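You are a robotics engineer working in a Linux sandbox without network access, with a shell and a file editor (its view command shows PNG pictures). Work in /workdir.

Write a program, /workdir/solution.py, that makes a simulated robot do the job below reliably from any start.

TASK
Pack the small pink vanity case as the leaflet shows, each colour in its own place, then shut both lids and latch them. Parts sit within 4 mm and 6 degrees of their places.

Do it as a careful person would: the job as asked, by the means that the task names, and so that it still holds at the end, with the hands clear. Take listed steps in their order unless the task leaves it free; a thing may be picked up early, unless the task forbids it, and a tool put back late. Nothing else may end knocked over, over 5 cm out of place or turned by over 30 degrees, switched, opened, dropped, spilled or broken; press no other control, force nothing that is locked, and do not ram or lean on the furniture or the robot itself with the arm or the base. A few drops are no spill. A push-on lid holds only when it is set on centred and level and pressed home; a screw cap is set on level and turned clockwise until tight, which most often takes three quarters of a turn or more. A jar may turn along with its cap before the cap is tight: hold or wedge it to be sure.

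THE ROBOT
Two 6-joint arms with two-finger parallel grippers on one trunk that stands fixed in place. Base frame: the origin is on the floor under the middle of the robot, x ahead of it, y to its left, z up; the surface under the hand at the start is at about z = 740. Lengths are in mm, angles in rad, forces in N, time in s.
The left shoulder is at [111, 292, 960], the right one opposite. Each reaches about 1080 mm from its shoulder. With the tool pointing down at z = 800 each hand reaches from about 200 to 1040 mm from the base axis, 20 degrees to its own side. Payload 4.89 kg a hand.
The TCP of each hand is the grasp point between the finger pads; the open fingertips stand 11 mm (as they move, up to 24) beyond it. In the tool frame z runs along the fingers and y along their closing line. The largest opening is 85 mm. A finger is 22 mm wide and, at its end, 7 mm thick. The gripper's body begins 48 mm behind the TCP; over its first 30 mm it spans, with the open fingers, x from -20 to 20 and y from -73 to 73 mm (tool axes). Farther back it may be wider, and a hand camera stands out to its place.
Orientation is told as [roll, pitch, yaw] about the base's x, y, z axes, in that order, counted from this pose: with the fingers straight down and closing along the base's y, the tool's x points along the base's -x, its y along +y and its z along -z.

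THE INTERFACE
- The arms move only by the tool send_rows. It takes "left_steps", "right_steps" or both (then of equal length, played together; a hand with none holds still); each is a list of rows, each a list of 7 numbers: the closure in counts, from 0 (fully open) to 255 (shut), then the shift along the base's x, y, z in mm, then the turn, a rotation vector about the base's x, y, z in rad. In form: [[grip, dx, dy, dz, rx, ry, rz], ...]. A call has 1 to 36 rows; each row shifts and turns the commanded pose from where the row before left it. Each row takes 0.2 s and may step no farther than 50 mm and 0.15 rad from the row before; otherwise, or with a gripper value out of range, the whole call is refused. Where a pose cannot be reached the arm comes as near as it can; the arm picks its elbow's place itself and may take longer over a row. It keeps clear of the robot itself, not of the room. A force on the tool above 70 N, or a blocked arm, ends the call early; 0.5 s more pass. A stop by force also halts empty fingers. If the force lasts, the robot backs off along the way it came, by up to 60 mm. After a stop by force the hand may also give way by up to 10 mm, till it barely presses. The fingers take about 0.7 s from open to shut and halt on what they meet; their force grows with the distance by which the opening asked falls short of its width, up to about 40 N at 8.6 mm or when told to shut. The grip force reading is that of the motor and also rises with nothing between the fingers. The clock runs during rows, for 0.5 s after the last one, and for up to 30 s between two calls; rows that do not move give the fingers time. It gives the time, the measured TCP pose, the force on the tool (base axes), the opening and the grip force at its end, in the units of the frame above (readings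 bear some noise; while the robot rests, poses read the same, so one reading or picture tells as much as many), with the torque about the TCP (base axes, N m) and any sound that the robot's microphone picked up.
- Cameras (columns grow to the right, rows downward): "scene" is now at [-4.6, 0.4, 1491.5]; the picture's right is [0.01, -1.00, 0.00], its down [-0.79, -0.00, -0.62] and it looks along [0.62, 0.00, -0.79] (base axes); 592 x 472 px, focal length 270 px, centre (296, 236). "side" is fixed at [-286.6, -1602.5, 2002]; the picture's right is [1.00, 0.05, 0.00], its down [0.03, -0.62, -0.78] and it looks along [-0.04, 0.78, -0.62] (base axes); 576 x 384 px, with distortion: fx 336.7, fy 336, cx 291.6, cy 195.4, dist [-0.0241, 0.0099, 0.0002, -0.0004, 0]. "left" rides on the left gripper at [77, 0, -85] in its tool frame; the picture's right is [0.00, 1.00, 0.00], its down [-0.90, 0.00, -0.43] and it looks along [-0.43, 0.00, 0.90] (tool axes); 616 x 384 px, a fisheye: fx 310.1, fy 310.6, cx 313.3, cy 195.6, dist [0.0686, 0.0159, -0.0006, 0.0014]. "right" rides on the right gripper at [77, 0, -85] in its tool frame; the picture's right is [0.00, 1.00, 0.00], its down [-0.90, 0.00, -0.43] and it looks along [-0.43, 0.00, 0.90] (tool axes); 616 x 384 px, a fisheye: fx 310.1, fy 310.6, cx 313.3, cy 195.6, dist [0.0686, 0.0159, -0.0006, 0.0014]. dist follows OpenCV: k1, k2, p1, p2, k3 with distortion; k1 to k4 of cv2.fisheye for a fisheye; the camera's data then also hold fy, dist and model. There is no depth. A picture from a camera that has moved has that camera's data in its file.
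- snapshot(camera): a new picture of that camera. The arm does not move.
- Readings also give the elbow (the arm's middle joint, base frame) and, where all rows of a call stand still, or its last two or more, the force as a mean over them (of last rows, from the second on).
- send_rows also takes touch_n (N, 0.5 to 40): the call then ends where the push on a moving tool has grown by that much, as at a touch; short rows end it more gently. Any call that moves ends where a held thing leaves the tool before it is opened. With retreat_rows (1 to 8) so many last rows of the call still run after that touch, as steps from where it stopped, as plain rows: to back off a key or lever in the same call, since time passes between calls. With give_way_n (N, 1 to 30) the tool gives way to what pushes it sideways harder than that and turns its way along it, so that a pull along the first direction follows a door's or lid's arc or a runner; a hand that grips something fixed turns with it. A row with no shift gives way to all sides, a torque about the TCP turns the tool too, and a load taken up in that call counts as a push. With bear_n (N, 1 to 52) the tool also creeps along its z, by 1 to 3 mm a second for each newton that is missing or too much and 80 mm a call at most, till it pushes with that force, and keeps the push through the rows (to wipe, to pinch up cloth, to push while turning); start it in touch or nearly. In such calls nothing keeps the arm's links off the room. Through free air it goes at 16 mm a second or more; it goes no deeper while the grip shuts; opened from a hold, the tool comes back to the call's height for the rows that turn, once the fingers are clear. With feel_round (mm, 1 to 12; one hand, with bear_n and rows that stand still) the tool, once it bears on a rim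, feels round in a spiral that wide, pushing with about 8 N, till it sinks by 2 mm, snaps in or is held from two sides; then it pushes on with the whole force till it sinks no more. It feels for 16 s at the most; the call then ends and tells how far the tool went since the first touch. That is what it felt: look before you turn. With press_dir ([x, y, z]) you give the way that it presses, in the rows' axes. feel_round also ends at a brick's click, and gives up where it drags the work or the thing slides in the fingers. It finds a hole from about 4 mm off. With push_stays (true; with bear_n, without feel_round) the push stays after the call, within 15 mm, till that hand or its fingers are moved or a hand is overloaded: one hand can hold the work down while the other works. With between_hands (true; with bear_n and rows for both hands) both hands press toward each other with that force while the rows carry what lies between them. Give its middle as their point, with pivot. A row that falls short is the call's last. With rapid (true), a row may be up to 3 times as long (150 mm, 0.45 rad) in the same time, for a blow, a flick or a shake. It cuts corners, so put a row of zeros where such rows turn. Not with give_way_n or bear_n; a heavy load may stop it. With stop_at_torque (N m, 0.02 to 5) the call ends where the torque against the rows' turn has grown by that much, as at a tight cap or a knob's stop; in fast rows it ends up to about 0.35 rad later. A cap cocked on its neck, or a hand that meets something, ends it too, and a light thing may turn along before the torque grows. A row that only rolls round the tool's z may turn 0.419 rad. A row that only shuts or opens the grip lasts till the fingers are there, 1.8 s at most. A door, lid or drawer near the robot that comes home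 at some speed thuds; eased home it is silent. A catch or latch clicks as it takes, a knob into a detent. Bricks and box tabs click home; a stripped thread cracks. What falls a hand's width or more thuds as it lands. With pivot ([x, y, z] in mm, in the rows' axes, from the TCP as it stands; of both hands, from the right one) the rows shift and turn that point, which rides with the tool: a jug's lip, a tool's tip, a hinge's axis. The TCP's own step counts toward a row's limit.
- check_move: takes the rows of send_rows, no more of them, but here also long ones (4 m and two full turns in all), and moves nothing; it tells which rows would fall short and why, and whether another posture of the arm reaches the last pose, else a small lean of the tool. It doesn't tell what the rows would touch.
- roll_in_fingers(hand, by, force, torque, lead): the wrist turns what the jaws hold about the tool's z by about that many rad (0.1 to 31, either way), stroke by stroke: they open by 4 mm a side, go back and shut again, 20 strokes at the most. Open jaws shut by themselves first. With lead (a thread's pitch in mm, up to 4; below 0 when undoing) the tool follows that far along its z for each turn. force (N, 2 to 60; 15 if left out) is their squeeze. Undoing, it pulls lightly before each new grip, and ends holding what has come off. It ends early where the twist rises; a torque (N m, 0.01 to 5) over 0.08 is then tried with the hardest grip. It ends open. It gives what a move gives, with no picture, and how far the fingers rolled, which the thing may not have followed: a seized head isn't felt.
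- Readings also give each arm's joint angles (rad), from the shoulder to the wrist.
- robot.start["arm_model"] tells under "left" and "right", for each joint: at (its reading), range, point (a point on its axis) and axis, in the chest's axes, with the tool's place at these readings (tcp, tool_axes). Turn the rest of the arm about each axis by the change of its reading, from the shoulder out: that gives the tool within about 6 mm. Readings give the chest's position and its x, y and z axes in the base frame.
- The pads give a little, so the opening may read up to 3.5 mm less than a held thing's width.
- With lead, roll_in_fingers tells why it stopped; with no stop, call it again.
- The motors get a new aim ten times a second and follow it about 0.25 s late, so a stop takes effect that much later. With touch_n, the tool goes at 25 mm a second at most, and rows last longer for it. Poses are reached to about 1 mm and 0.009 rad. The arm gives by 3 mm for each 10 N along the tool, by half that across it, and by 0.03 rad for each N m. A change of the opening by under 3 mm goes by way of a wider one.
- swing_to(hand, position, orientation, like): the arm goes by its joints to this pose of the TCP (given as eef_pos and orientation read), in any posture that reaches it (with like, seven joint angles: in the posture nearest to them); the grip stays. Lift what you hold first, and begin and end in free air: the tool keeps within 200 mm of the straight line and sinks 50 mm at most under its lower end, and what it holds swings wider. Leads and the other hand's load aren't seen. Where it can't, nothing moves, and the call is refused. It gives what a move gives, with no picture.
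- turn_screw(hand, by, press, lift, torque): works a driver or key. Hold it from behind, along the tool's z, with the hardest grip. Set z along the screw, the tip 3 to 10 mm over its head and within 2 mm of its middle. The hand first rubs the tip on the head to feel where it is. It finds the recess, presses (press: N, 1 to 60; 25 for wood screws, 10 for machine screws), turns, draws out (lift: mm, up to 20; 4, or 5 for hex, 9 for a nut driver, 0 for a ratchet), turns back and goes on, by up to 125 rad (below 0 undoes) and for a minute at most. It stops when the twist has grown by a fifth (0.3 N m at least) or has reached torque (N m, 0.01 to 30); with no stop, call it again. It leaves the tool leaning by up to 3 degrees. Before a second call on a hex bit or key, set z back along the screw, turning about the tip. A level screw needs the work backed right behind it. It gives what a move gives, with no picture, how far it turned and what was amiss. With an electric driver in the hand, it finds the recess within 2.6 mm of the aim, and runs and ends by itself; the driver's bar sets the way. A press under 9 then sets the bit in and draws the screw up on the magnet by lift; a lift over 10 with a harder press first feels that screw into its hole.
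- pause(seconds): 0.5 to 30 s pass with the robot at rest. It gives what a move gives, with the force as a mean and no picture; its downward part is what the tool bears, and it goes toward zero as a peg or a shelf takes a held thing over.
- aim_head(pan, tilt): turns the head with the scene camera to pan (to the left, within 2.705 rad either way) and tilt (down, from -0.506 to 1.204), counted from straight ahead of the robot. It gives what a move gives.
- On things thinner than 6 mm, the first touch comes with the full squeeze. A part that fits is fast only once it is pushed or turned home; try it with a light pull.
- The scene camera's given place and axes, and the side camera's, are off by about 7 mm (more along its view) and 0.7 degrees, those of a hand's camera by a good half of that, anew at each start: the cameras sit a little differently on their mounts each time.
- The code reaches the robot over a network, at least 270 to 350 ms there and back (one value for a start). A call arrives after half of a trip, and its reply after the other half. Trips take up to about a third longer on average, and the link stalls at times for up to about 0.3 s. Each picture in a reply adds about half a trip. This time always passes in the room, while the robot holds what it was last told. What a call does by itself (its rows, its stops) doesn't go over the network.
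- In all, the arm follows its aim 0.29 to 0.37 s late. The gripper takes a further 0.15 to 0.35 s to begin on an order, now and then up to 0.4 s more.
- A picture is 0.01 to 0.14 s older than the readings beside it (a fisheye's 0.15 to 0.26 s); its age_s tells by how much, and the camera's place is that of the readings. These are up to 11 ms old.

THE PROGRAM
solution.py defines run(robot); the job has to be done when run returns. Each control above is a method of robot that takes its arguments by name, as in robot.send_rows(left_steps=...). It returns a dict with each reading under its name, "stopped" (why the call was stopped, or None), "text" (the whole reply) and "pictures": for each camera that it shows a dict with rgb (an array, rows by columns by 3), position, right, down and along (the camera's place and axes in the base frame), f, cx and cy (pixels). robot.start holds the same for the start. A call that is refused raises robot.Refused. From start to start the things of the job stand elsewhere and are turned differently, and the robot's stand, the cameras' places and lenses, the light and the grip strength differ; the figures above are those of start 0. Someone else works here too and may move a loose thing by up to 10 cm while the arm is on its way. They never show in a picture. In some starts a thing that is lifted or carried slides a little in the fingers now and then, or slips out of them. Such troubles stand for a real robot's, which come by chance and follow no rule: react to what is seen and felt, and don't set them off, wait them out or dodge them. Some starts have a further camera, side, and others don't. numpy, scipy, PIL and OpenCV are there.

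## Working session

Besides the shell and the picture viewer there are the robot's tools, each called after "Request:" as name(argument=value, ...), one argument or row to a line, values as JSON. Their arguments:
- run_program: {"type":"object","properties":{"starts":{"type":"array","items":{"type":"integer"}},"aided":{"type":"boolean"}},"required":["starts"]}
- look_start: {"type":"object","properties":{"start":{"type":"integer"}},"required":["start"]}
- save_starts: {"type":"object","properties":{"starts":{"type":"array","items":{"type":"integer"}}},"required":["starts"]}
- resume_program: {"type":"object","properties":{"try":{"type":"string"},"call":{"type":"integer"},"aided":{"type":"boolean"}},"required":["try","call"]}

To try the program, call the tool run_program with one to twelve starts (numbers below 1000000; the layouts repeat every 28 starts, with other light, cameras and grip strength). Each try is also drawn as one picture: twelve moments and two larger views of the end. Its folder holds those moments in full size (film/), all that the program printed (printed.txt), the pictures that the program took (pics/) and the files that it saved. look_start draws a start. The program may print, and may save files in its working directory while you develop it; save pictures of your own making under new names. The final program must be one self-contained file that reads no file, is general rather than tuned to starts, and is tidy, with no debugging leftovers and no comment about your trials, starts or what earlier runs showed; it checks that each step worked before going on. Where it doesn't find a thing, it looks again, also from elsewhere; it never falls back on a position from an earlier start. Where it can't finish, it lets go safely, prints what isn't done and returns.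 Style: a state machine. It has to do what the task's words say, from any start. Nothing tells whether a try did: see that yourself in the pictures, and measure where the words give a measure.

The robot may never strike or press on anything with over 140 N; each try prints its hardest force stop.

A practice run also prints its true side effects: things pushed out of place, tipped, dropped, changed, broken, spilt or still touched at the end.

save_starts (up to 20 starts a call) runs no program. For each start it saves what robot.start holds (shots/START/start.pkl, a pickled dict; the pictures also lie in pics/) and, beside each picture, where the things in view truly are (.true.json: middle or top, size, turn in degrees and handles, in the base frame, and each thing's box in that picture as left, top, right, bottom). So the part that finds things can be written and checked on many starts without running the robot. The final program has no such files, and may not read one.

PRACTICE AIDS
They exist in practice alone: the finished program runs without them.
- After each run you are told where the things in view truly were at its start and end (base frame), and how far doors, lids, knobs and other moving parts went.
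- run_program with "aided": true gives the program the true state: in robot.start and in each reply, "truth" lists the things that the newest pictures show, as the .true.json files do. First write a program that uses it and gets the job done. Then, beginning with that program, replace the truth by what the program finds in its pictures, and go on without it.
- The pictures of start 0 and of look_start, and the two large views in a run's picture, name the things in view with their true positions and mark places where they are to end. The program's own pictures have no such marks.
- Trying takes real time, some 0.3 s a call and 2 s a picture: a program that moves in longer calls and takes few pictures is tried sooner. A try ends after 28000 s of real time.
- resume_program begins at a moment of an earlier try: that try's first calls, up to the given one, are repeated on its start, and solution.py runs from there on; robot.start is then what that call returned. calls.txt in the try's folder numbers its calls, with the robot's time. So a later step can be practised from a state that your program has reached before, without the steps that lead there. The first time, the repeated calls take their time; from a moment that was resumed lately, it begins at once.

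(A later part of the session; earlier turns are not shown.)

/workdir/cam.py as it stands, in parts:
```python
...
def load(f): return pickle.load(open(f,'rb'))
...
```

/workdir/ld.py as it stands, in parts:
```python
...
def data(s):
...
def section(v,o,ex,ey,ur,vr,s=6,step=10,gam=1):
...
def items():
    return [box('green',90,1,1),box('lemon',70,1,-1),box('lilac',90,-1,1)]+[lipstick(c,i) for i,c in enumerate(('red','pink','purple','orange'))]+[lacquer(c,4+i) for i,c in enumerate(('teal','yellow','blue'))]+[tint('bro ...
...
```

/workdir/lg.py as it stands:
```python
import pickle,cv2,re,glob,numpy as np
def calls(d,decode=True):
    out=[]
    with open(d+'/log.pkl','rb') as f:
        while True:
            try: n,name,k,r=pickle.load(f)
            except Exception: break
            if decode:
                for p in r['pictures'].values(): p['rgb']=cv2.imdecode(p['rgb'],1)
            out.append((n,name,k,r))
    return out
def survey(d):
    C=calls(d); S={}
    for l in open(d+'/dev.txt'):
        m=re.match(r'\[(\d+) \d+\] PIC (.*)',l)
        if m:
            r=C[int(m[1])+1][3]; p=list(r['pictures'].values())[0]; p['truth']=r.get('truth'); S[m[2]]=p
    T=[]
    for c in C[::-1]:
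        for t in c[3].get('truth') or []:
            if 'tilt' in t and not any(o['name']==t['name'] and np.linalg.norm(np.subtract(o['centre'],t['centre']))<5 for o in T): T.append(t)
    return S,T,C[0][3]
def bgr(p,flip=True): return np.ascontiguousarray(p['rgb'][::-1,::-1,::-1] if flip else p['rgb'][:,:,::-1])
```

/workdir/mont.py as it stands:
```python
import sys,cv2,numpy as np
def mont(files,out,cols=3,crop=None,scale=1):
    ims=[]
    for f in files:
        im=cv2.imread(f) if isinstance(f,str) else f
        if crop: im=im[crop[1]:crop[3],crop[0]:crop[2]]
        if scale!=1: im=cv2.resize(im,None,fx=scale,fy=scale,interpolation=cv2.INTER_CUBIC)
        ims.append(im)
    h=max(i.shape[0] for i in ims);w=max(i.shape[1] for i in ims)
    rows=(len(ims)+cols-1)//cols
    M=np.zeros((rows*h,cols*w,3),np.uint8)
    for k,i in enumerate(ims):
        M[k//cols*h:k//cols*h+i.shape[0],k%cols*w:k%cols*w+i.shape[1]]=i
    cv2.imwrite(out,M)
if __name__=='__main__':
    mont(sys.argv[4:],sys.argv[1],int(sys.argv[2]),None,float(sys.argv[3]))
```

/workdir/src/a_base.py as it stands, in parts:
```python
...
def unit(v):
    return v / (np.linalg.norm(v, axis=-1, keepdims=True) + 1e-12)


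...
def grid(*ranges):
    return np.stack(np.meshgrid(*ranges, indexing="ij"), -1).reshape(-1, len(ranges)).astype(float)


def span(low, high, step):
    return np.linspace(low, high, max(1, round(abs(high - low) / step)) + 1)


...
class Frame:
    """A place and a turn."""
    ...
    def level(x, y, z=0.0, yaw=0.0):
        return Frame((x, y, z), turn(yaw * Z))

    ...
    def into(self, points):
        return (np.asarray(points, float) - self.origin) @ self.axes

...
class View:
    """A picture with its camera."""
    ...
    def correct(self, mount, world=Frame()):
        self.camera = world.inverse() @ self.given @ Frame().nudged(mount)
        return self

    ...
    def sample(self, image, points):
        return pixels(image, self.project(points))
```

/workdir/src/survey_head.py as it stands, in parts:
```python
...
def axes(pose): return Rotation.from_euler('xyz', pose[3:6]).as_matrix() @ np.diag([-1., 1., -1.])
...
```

View /workdir/v/a.png

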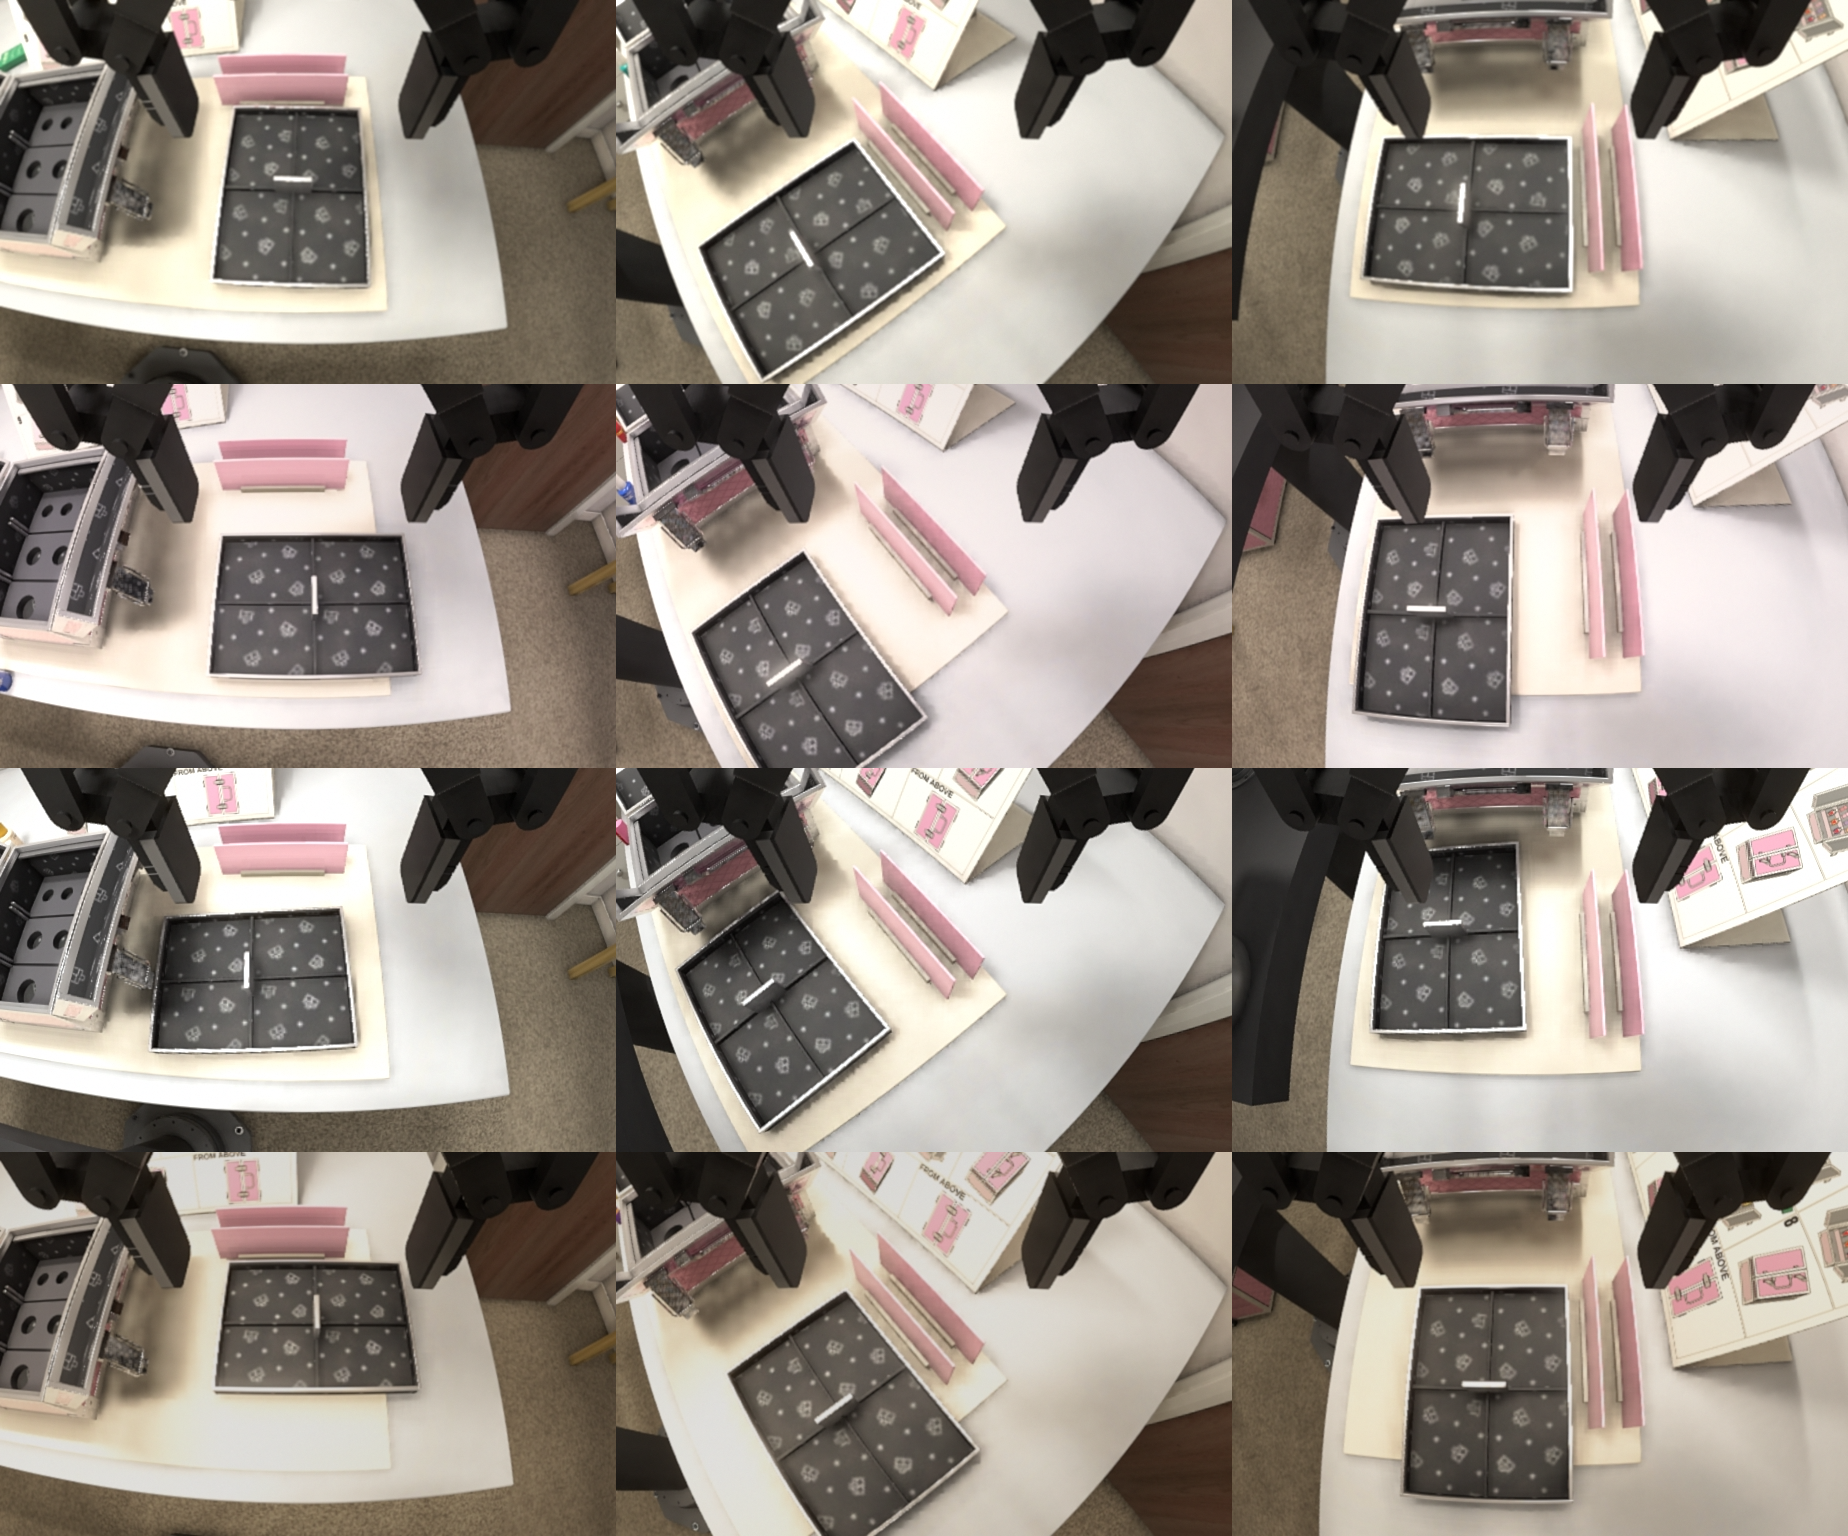

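```bash
cd /workdir && export OMP_NUM_THREADS=1 OPENBLAS_NUM_THREADS=1 && cat > t5.py <<'EOF'
from ld import *
import json
ims=[]
for s in range(28,40):
    S,T,st=survey(f'runs/014_start{s}')
    ims.append(bgr(S['scene'],False)[90:330,60:540])
    d=min((t['centre'] for t in T if 'divider' in t['name']),key=lambda c:c[0]); C=np.array([d[0]-113,d[1]+322,0])
    print(s,C,[(t['name'],t['centre']-C,t['yaw']) for t in T if not any(w in t['name'] for w in('lip','nail','tint','tray','divider','box','brow'))])
mont(ims,'v/a.png',3,None,1.3)
names={}
for s in range(28):
    T=[]
    for f in glob.glob(f'shots/{s}/pics/*.true.json'):
        j=json.load(open(f)); T+=j if isinstance(j,list) else j.get('things',j.get('truth'))
    for t in T: names.setdefault(t['name'],set()).add(s)
print({k:len(v) for k,v in names.items()})
EOF
python t5.py
```

```text
28 [533. -45.   0.] [('small vanity case', array([  0.,   0., 794.]), -90.0)]
29 [483. -45.   0.] []
30 [583. -95.   0.] []
31 [583. -45.   0.] [('small vanity case', array([  0.,   0., 794.]), -90.0)]
32 [433. -45.   0.] [('small vanity case', array([  0.,   0., 794.]), -90.0), ('vanity case leaflet', array([317., -89., 873.]), -87.0)]
33 [ 533. -145.    0.] []
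34 [633.   5.   0.] []
35 [483. -95.   0.] []
36 [583. -45.   0.] [('small vanity case', array([  0.,   0., 794.]), -90.0)]
37 [483.   5.   0.] []
38 [583. -95.   0.] []
39 [583. -45.   0.] []
{'case divider': 28, 'matte lip colour': 28, 'nail lacquer': 28, 'skin tint': 28, 'small lift-out tray': 28, 'wispy lash box': 28, 'cotton pad box': 28, 'brow palette': 28, 'hoop earring box': 28}
```

View /workdir/v/a.png

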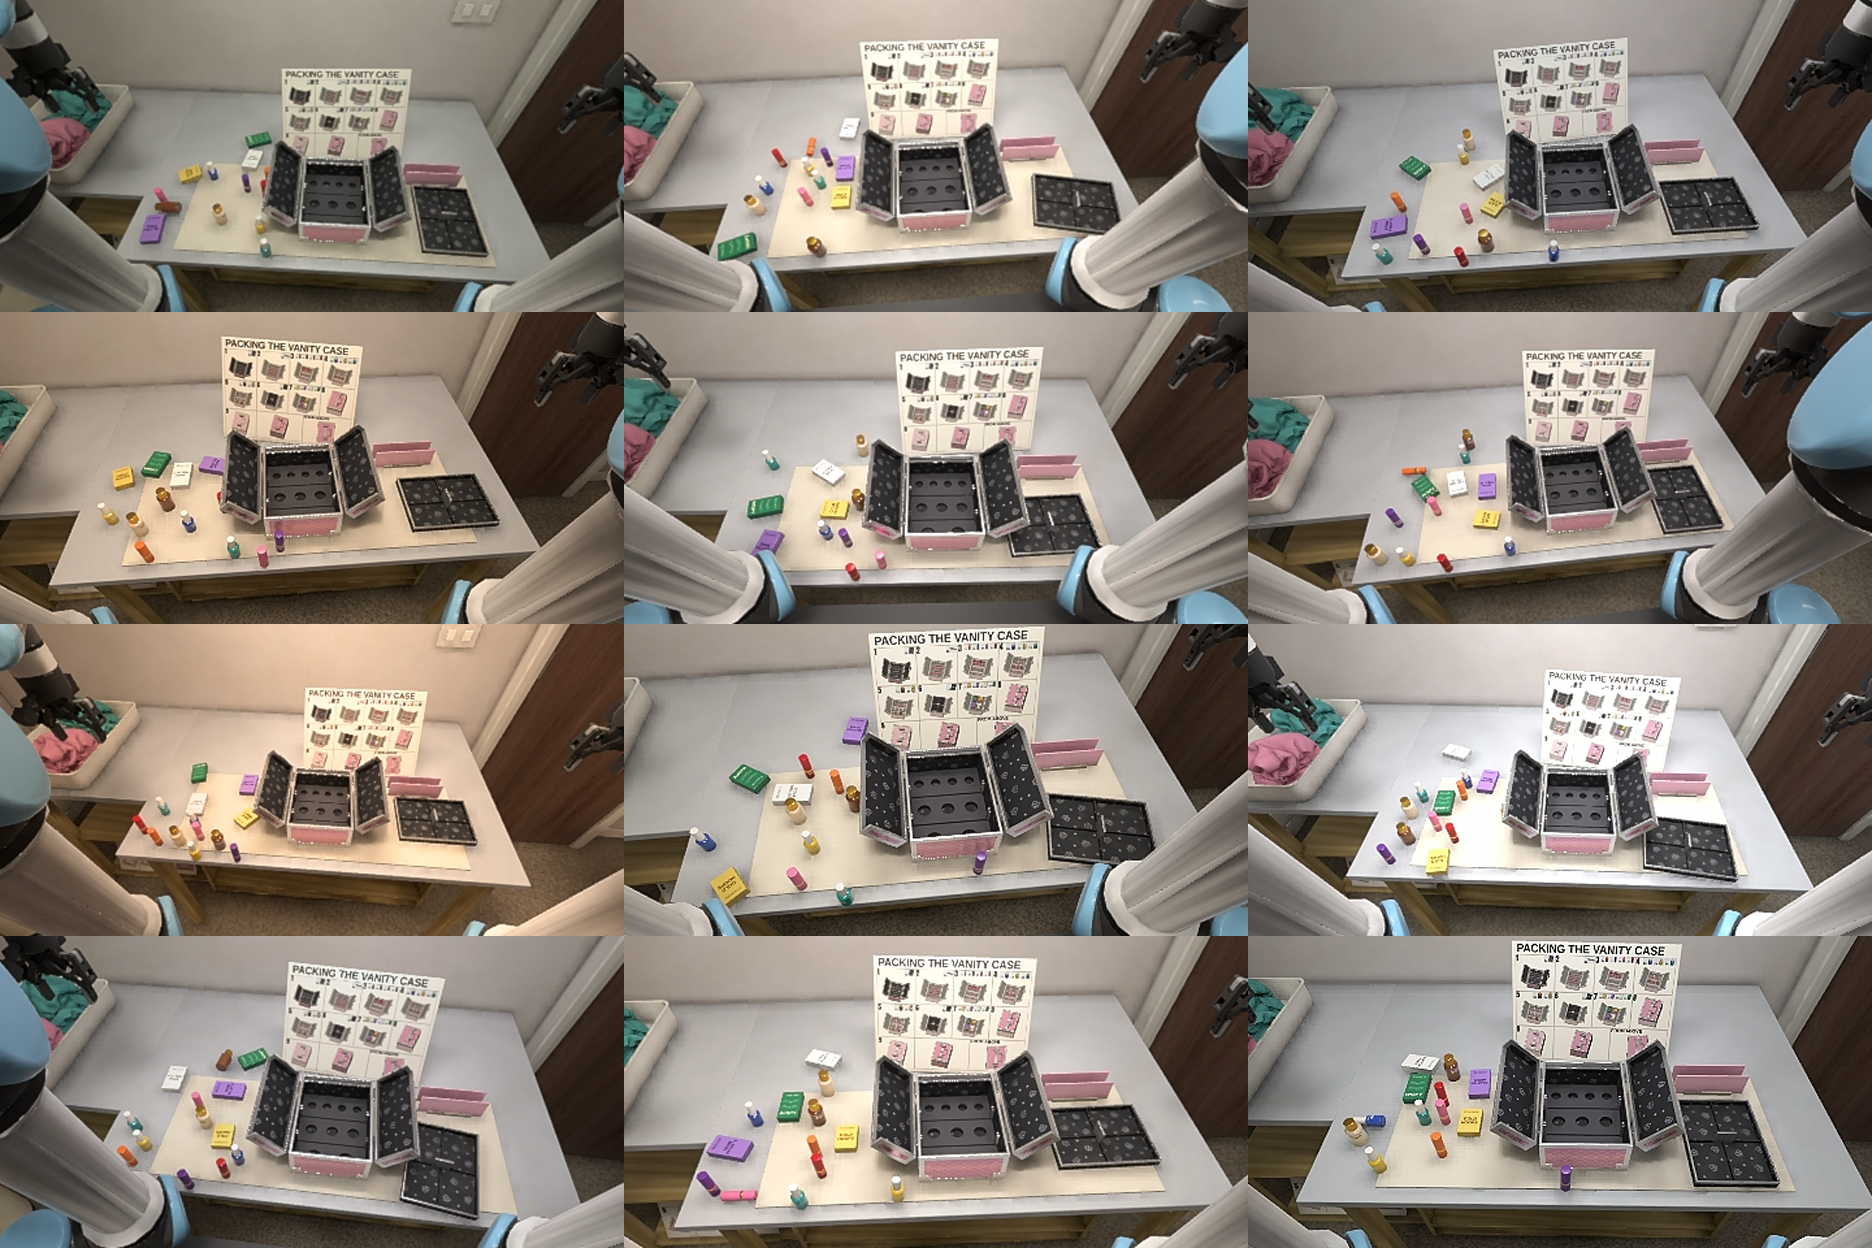

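```bash
cd /workdir && export OMP_NUM_THREADS=1 OPENBLAS_NUM_THREADS=1 && cat > t5.py <<'EOF'
from ld import *
V,T,S,true=data(32)
F=Frame.level(317,-89,740,np.radians(3)); up=unit(np.array([96.5,0,265.]))
a=section(V['leaf0'],F.out([-96.5,0,0]),F.axes@Y,F.axes@up,(230,-230),(300,-10),1.6,50)
sv=View(S['scene']); sv.correct(np.zeros(6),Frame(true))
b=section(sv,F.out([-96.5,0,0]),F.axes@Y,F.axes@up,(230,-230),(300,-10),1.6,50)
V,T,S,true=data(30)
c=section(V['tray0'],np.array([113,-322,0.]),Y,Z,(100,-100),(815,735),3.6,10)
d=section(V['tray1'],np.array([113,-322,0.]),Y,Z,(100,-100),(815,735),3.6,10)
e=section(V['tray2'],np.array([0,-322,806.]),Y,X,(100,-100),(170,95),3.6,10)
f=section(V['tray2'],np.array([0,-322,760.]),Y,X,(100,-100),(170,95),3.6,10)
mont([a,b,c,d,e,f],'v/a.png',2)
EOF
python t5.py
```

```text
(no output)
```

View /workdir/v/a.png

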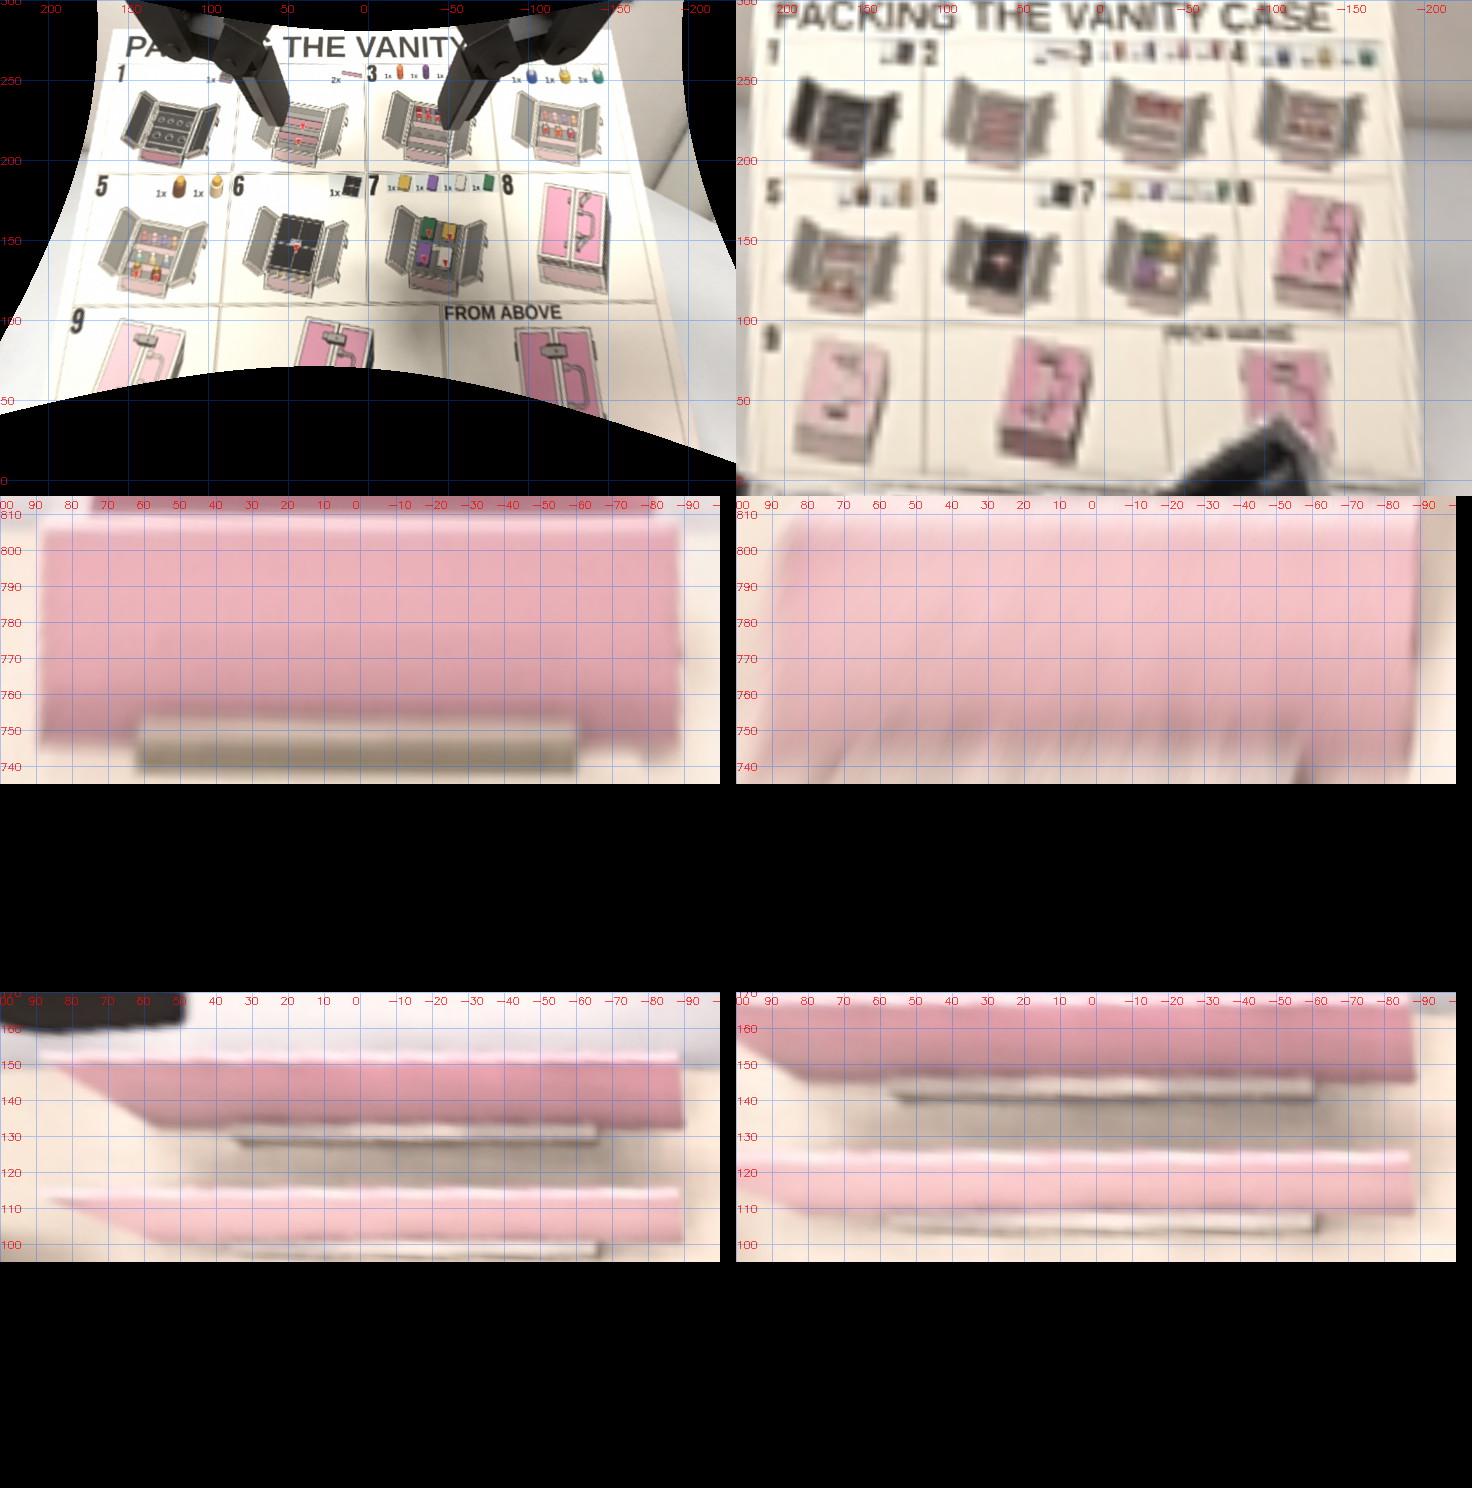

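```bash
cd /workdir && export OMP_NUM_THREADS=1 OPENBLAS_NUM_THREADS=1 && cat > t5.py <<'EOF'
from ld import *
V,T,S,true=data(32)
F=Frame.level(317,-89,740,np.radians(3)); up=unit(np.array([140,0,262.]))
a=section(V['leaf0'],F.out([-96.5,0,0]),F.axes@Y,F.axes@up,(230,-230),(310,-10),1.6,50)
sv=View(S['scene']); sv.correct(np.zeros(6),Frame(true))
b=section(sv,F.out([-96.5,0,0]),F.axes@Y,F.axes@up,(230,-230),(310,-10),1.6,50)
mont([a,b],'v/a.png',2)
# tray edges
for s in (28,30,34,36):
  V,T,S,true=data(s); t=[t for t in T if 'tray' in t['name']][0]; F=Frame.level(*t['c'][:2],0,np.radians(t['yaw']-90))
  for k in ('tray0','tray1','tray2'):
    v=V[k]; o=[]; offs=span(-5,5,.1); g=v.even.mean(2)
    def edge(P,n):
        p=np.nanmedian(v.sample(g,F.out(P[:,None]+n*offs[:,None])),0); d=p[8:]-p[:-8]; return offs[4:-4][np.nanargmax(d)] if np.isfinite(d).any() else np.nan
    for sg in (1,-1): o.append(114+edge(grid([114*sg],span(-70,70,5),[767]),X*sg))
    for sg in (1,-1): o.append(85+edge(grid(span(-100,100,5),[85*sg],[767]),Y*sg))
    for sg in (1,-1): o.append(3-edge(grid([3*sg],span(-15,15,2),[786]),-X*sg))
    for sg in (1,-1): o.append(22-edge(grid(span(-1,1,1),[22*sg],[786]),-Y*sg))
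    print(s,k,np.array(o),F.into(v.camera.origin))
EOF
python t5.py 2>&1 | grep -v Warn
```

```text
28 tray0 [113.7 113.2  84.9  83.    2.1   3.3  21.8  21.4] [-146.7   -12.86 1103.99]
28 tray1 [113.6 113.3  84.   83.7   3.2   2.9  22.5  22.1] [  58.56 -120.77 1083.68]
28 tray2 [113.6 113.8  84.6  83.8   3.4   3.1  21.8  21.3] [  78.35  -78.46 1094.39]
30 tray0 [114.2 113.3  83.7  83.9   3.    2.5  21.8  21.7] [  11.95  110.03 1101.56]
30 tray1 [114.6 113.1  84.4  84.    3.3   2.4  21.7  21.5] [ -98.74  -92.55 1081.65]
30 tray2 [115.1 113.   85.4  83.3   3.1   2.4  21.6  21.5] [ -56.57 -114.46 1091.48]
34 tray0 [113.7 113.6  83.4  85.4   3.2   3.2  21.2  21.7] [  15.65  170.58 1094.16]
34 tray1 [114.5 113.   83.8  84.    2.8   2.6  21.6  21.6] [ -91.05  -30.74 1074.34]
34 tray2 [114.  113.3  84.2  83.9   2.3   2.9  21.9  21.9] [ -48.95  -49.4  1084.22]
36 tray0 [113.5 113.6  84.3  83.3   3.2   3.1  22.4  21.9] [  58.65  -73.32 1102.9 ]
36 tray1 [113.5 113.4  83.6  84.3   2.8   2.8  22.   22. ] [ 139.83  140.77 1085.3 ]
36 tray2 [112.7 112.   83.5  84.8   2.9   2.7  21.6  21.6] [  95.13  154.82 1093.26]
```

View /workdir/v/a.png

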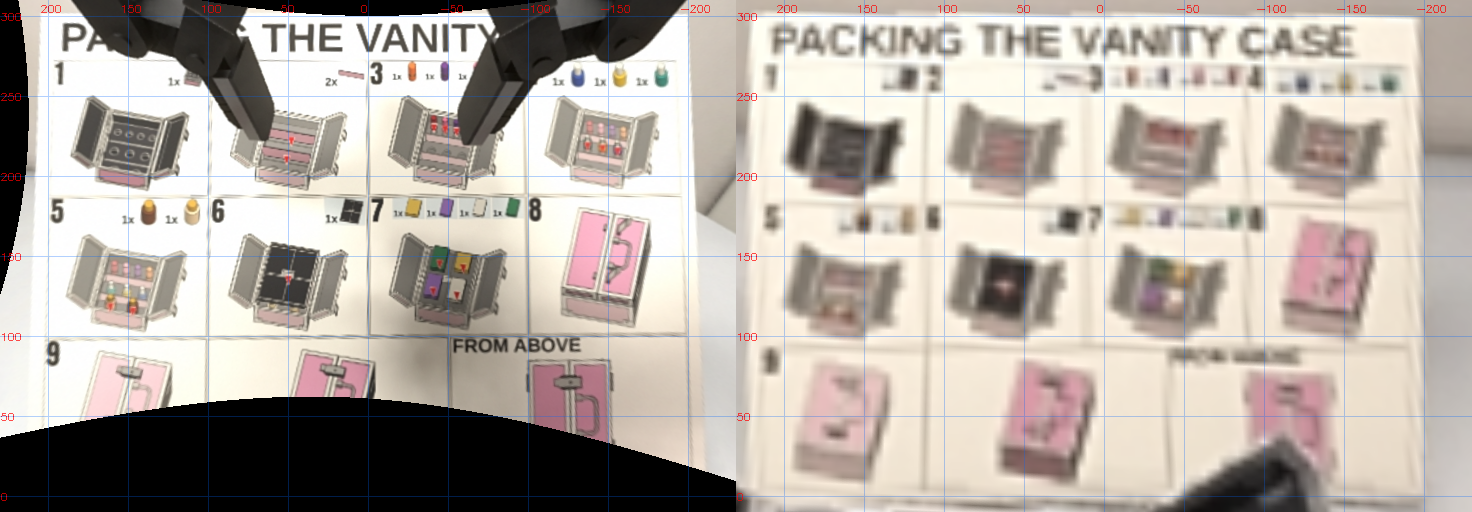

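```bash
cd /workdir && export OMP_NUM_THREADS=1 OPENBLAS_NUM_THREADS=1 && cat > t5.py <<'EOF'
from ld import *
ims=[]
for s in (34,36,31,28):
  V,T,S,true=data(s); t=[t for t in T if 'cotton' in t['name']][0]; F=Frame.level(*t['c'][:2],t['c'][2]+10,np.radians(t['yaw']-90))
  for k,v in V.items():
    if k.startswith('item'):
        us=span(-70,70,.5);vs=span(-50,50,.5)
        ims.append(np.nan_to_num(v.sample(v.rgb,F.out(us[None,:,None]*X-vs[:,None,None]*Y)))[:,:,::-1].astype(np.uint8))
mont(ims,'v/a.png',6)
EOF
python t5.py 2>&1 | grep -v Warn
```

```text
(no output)
```

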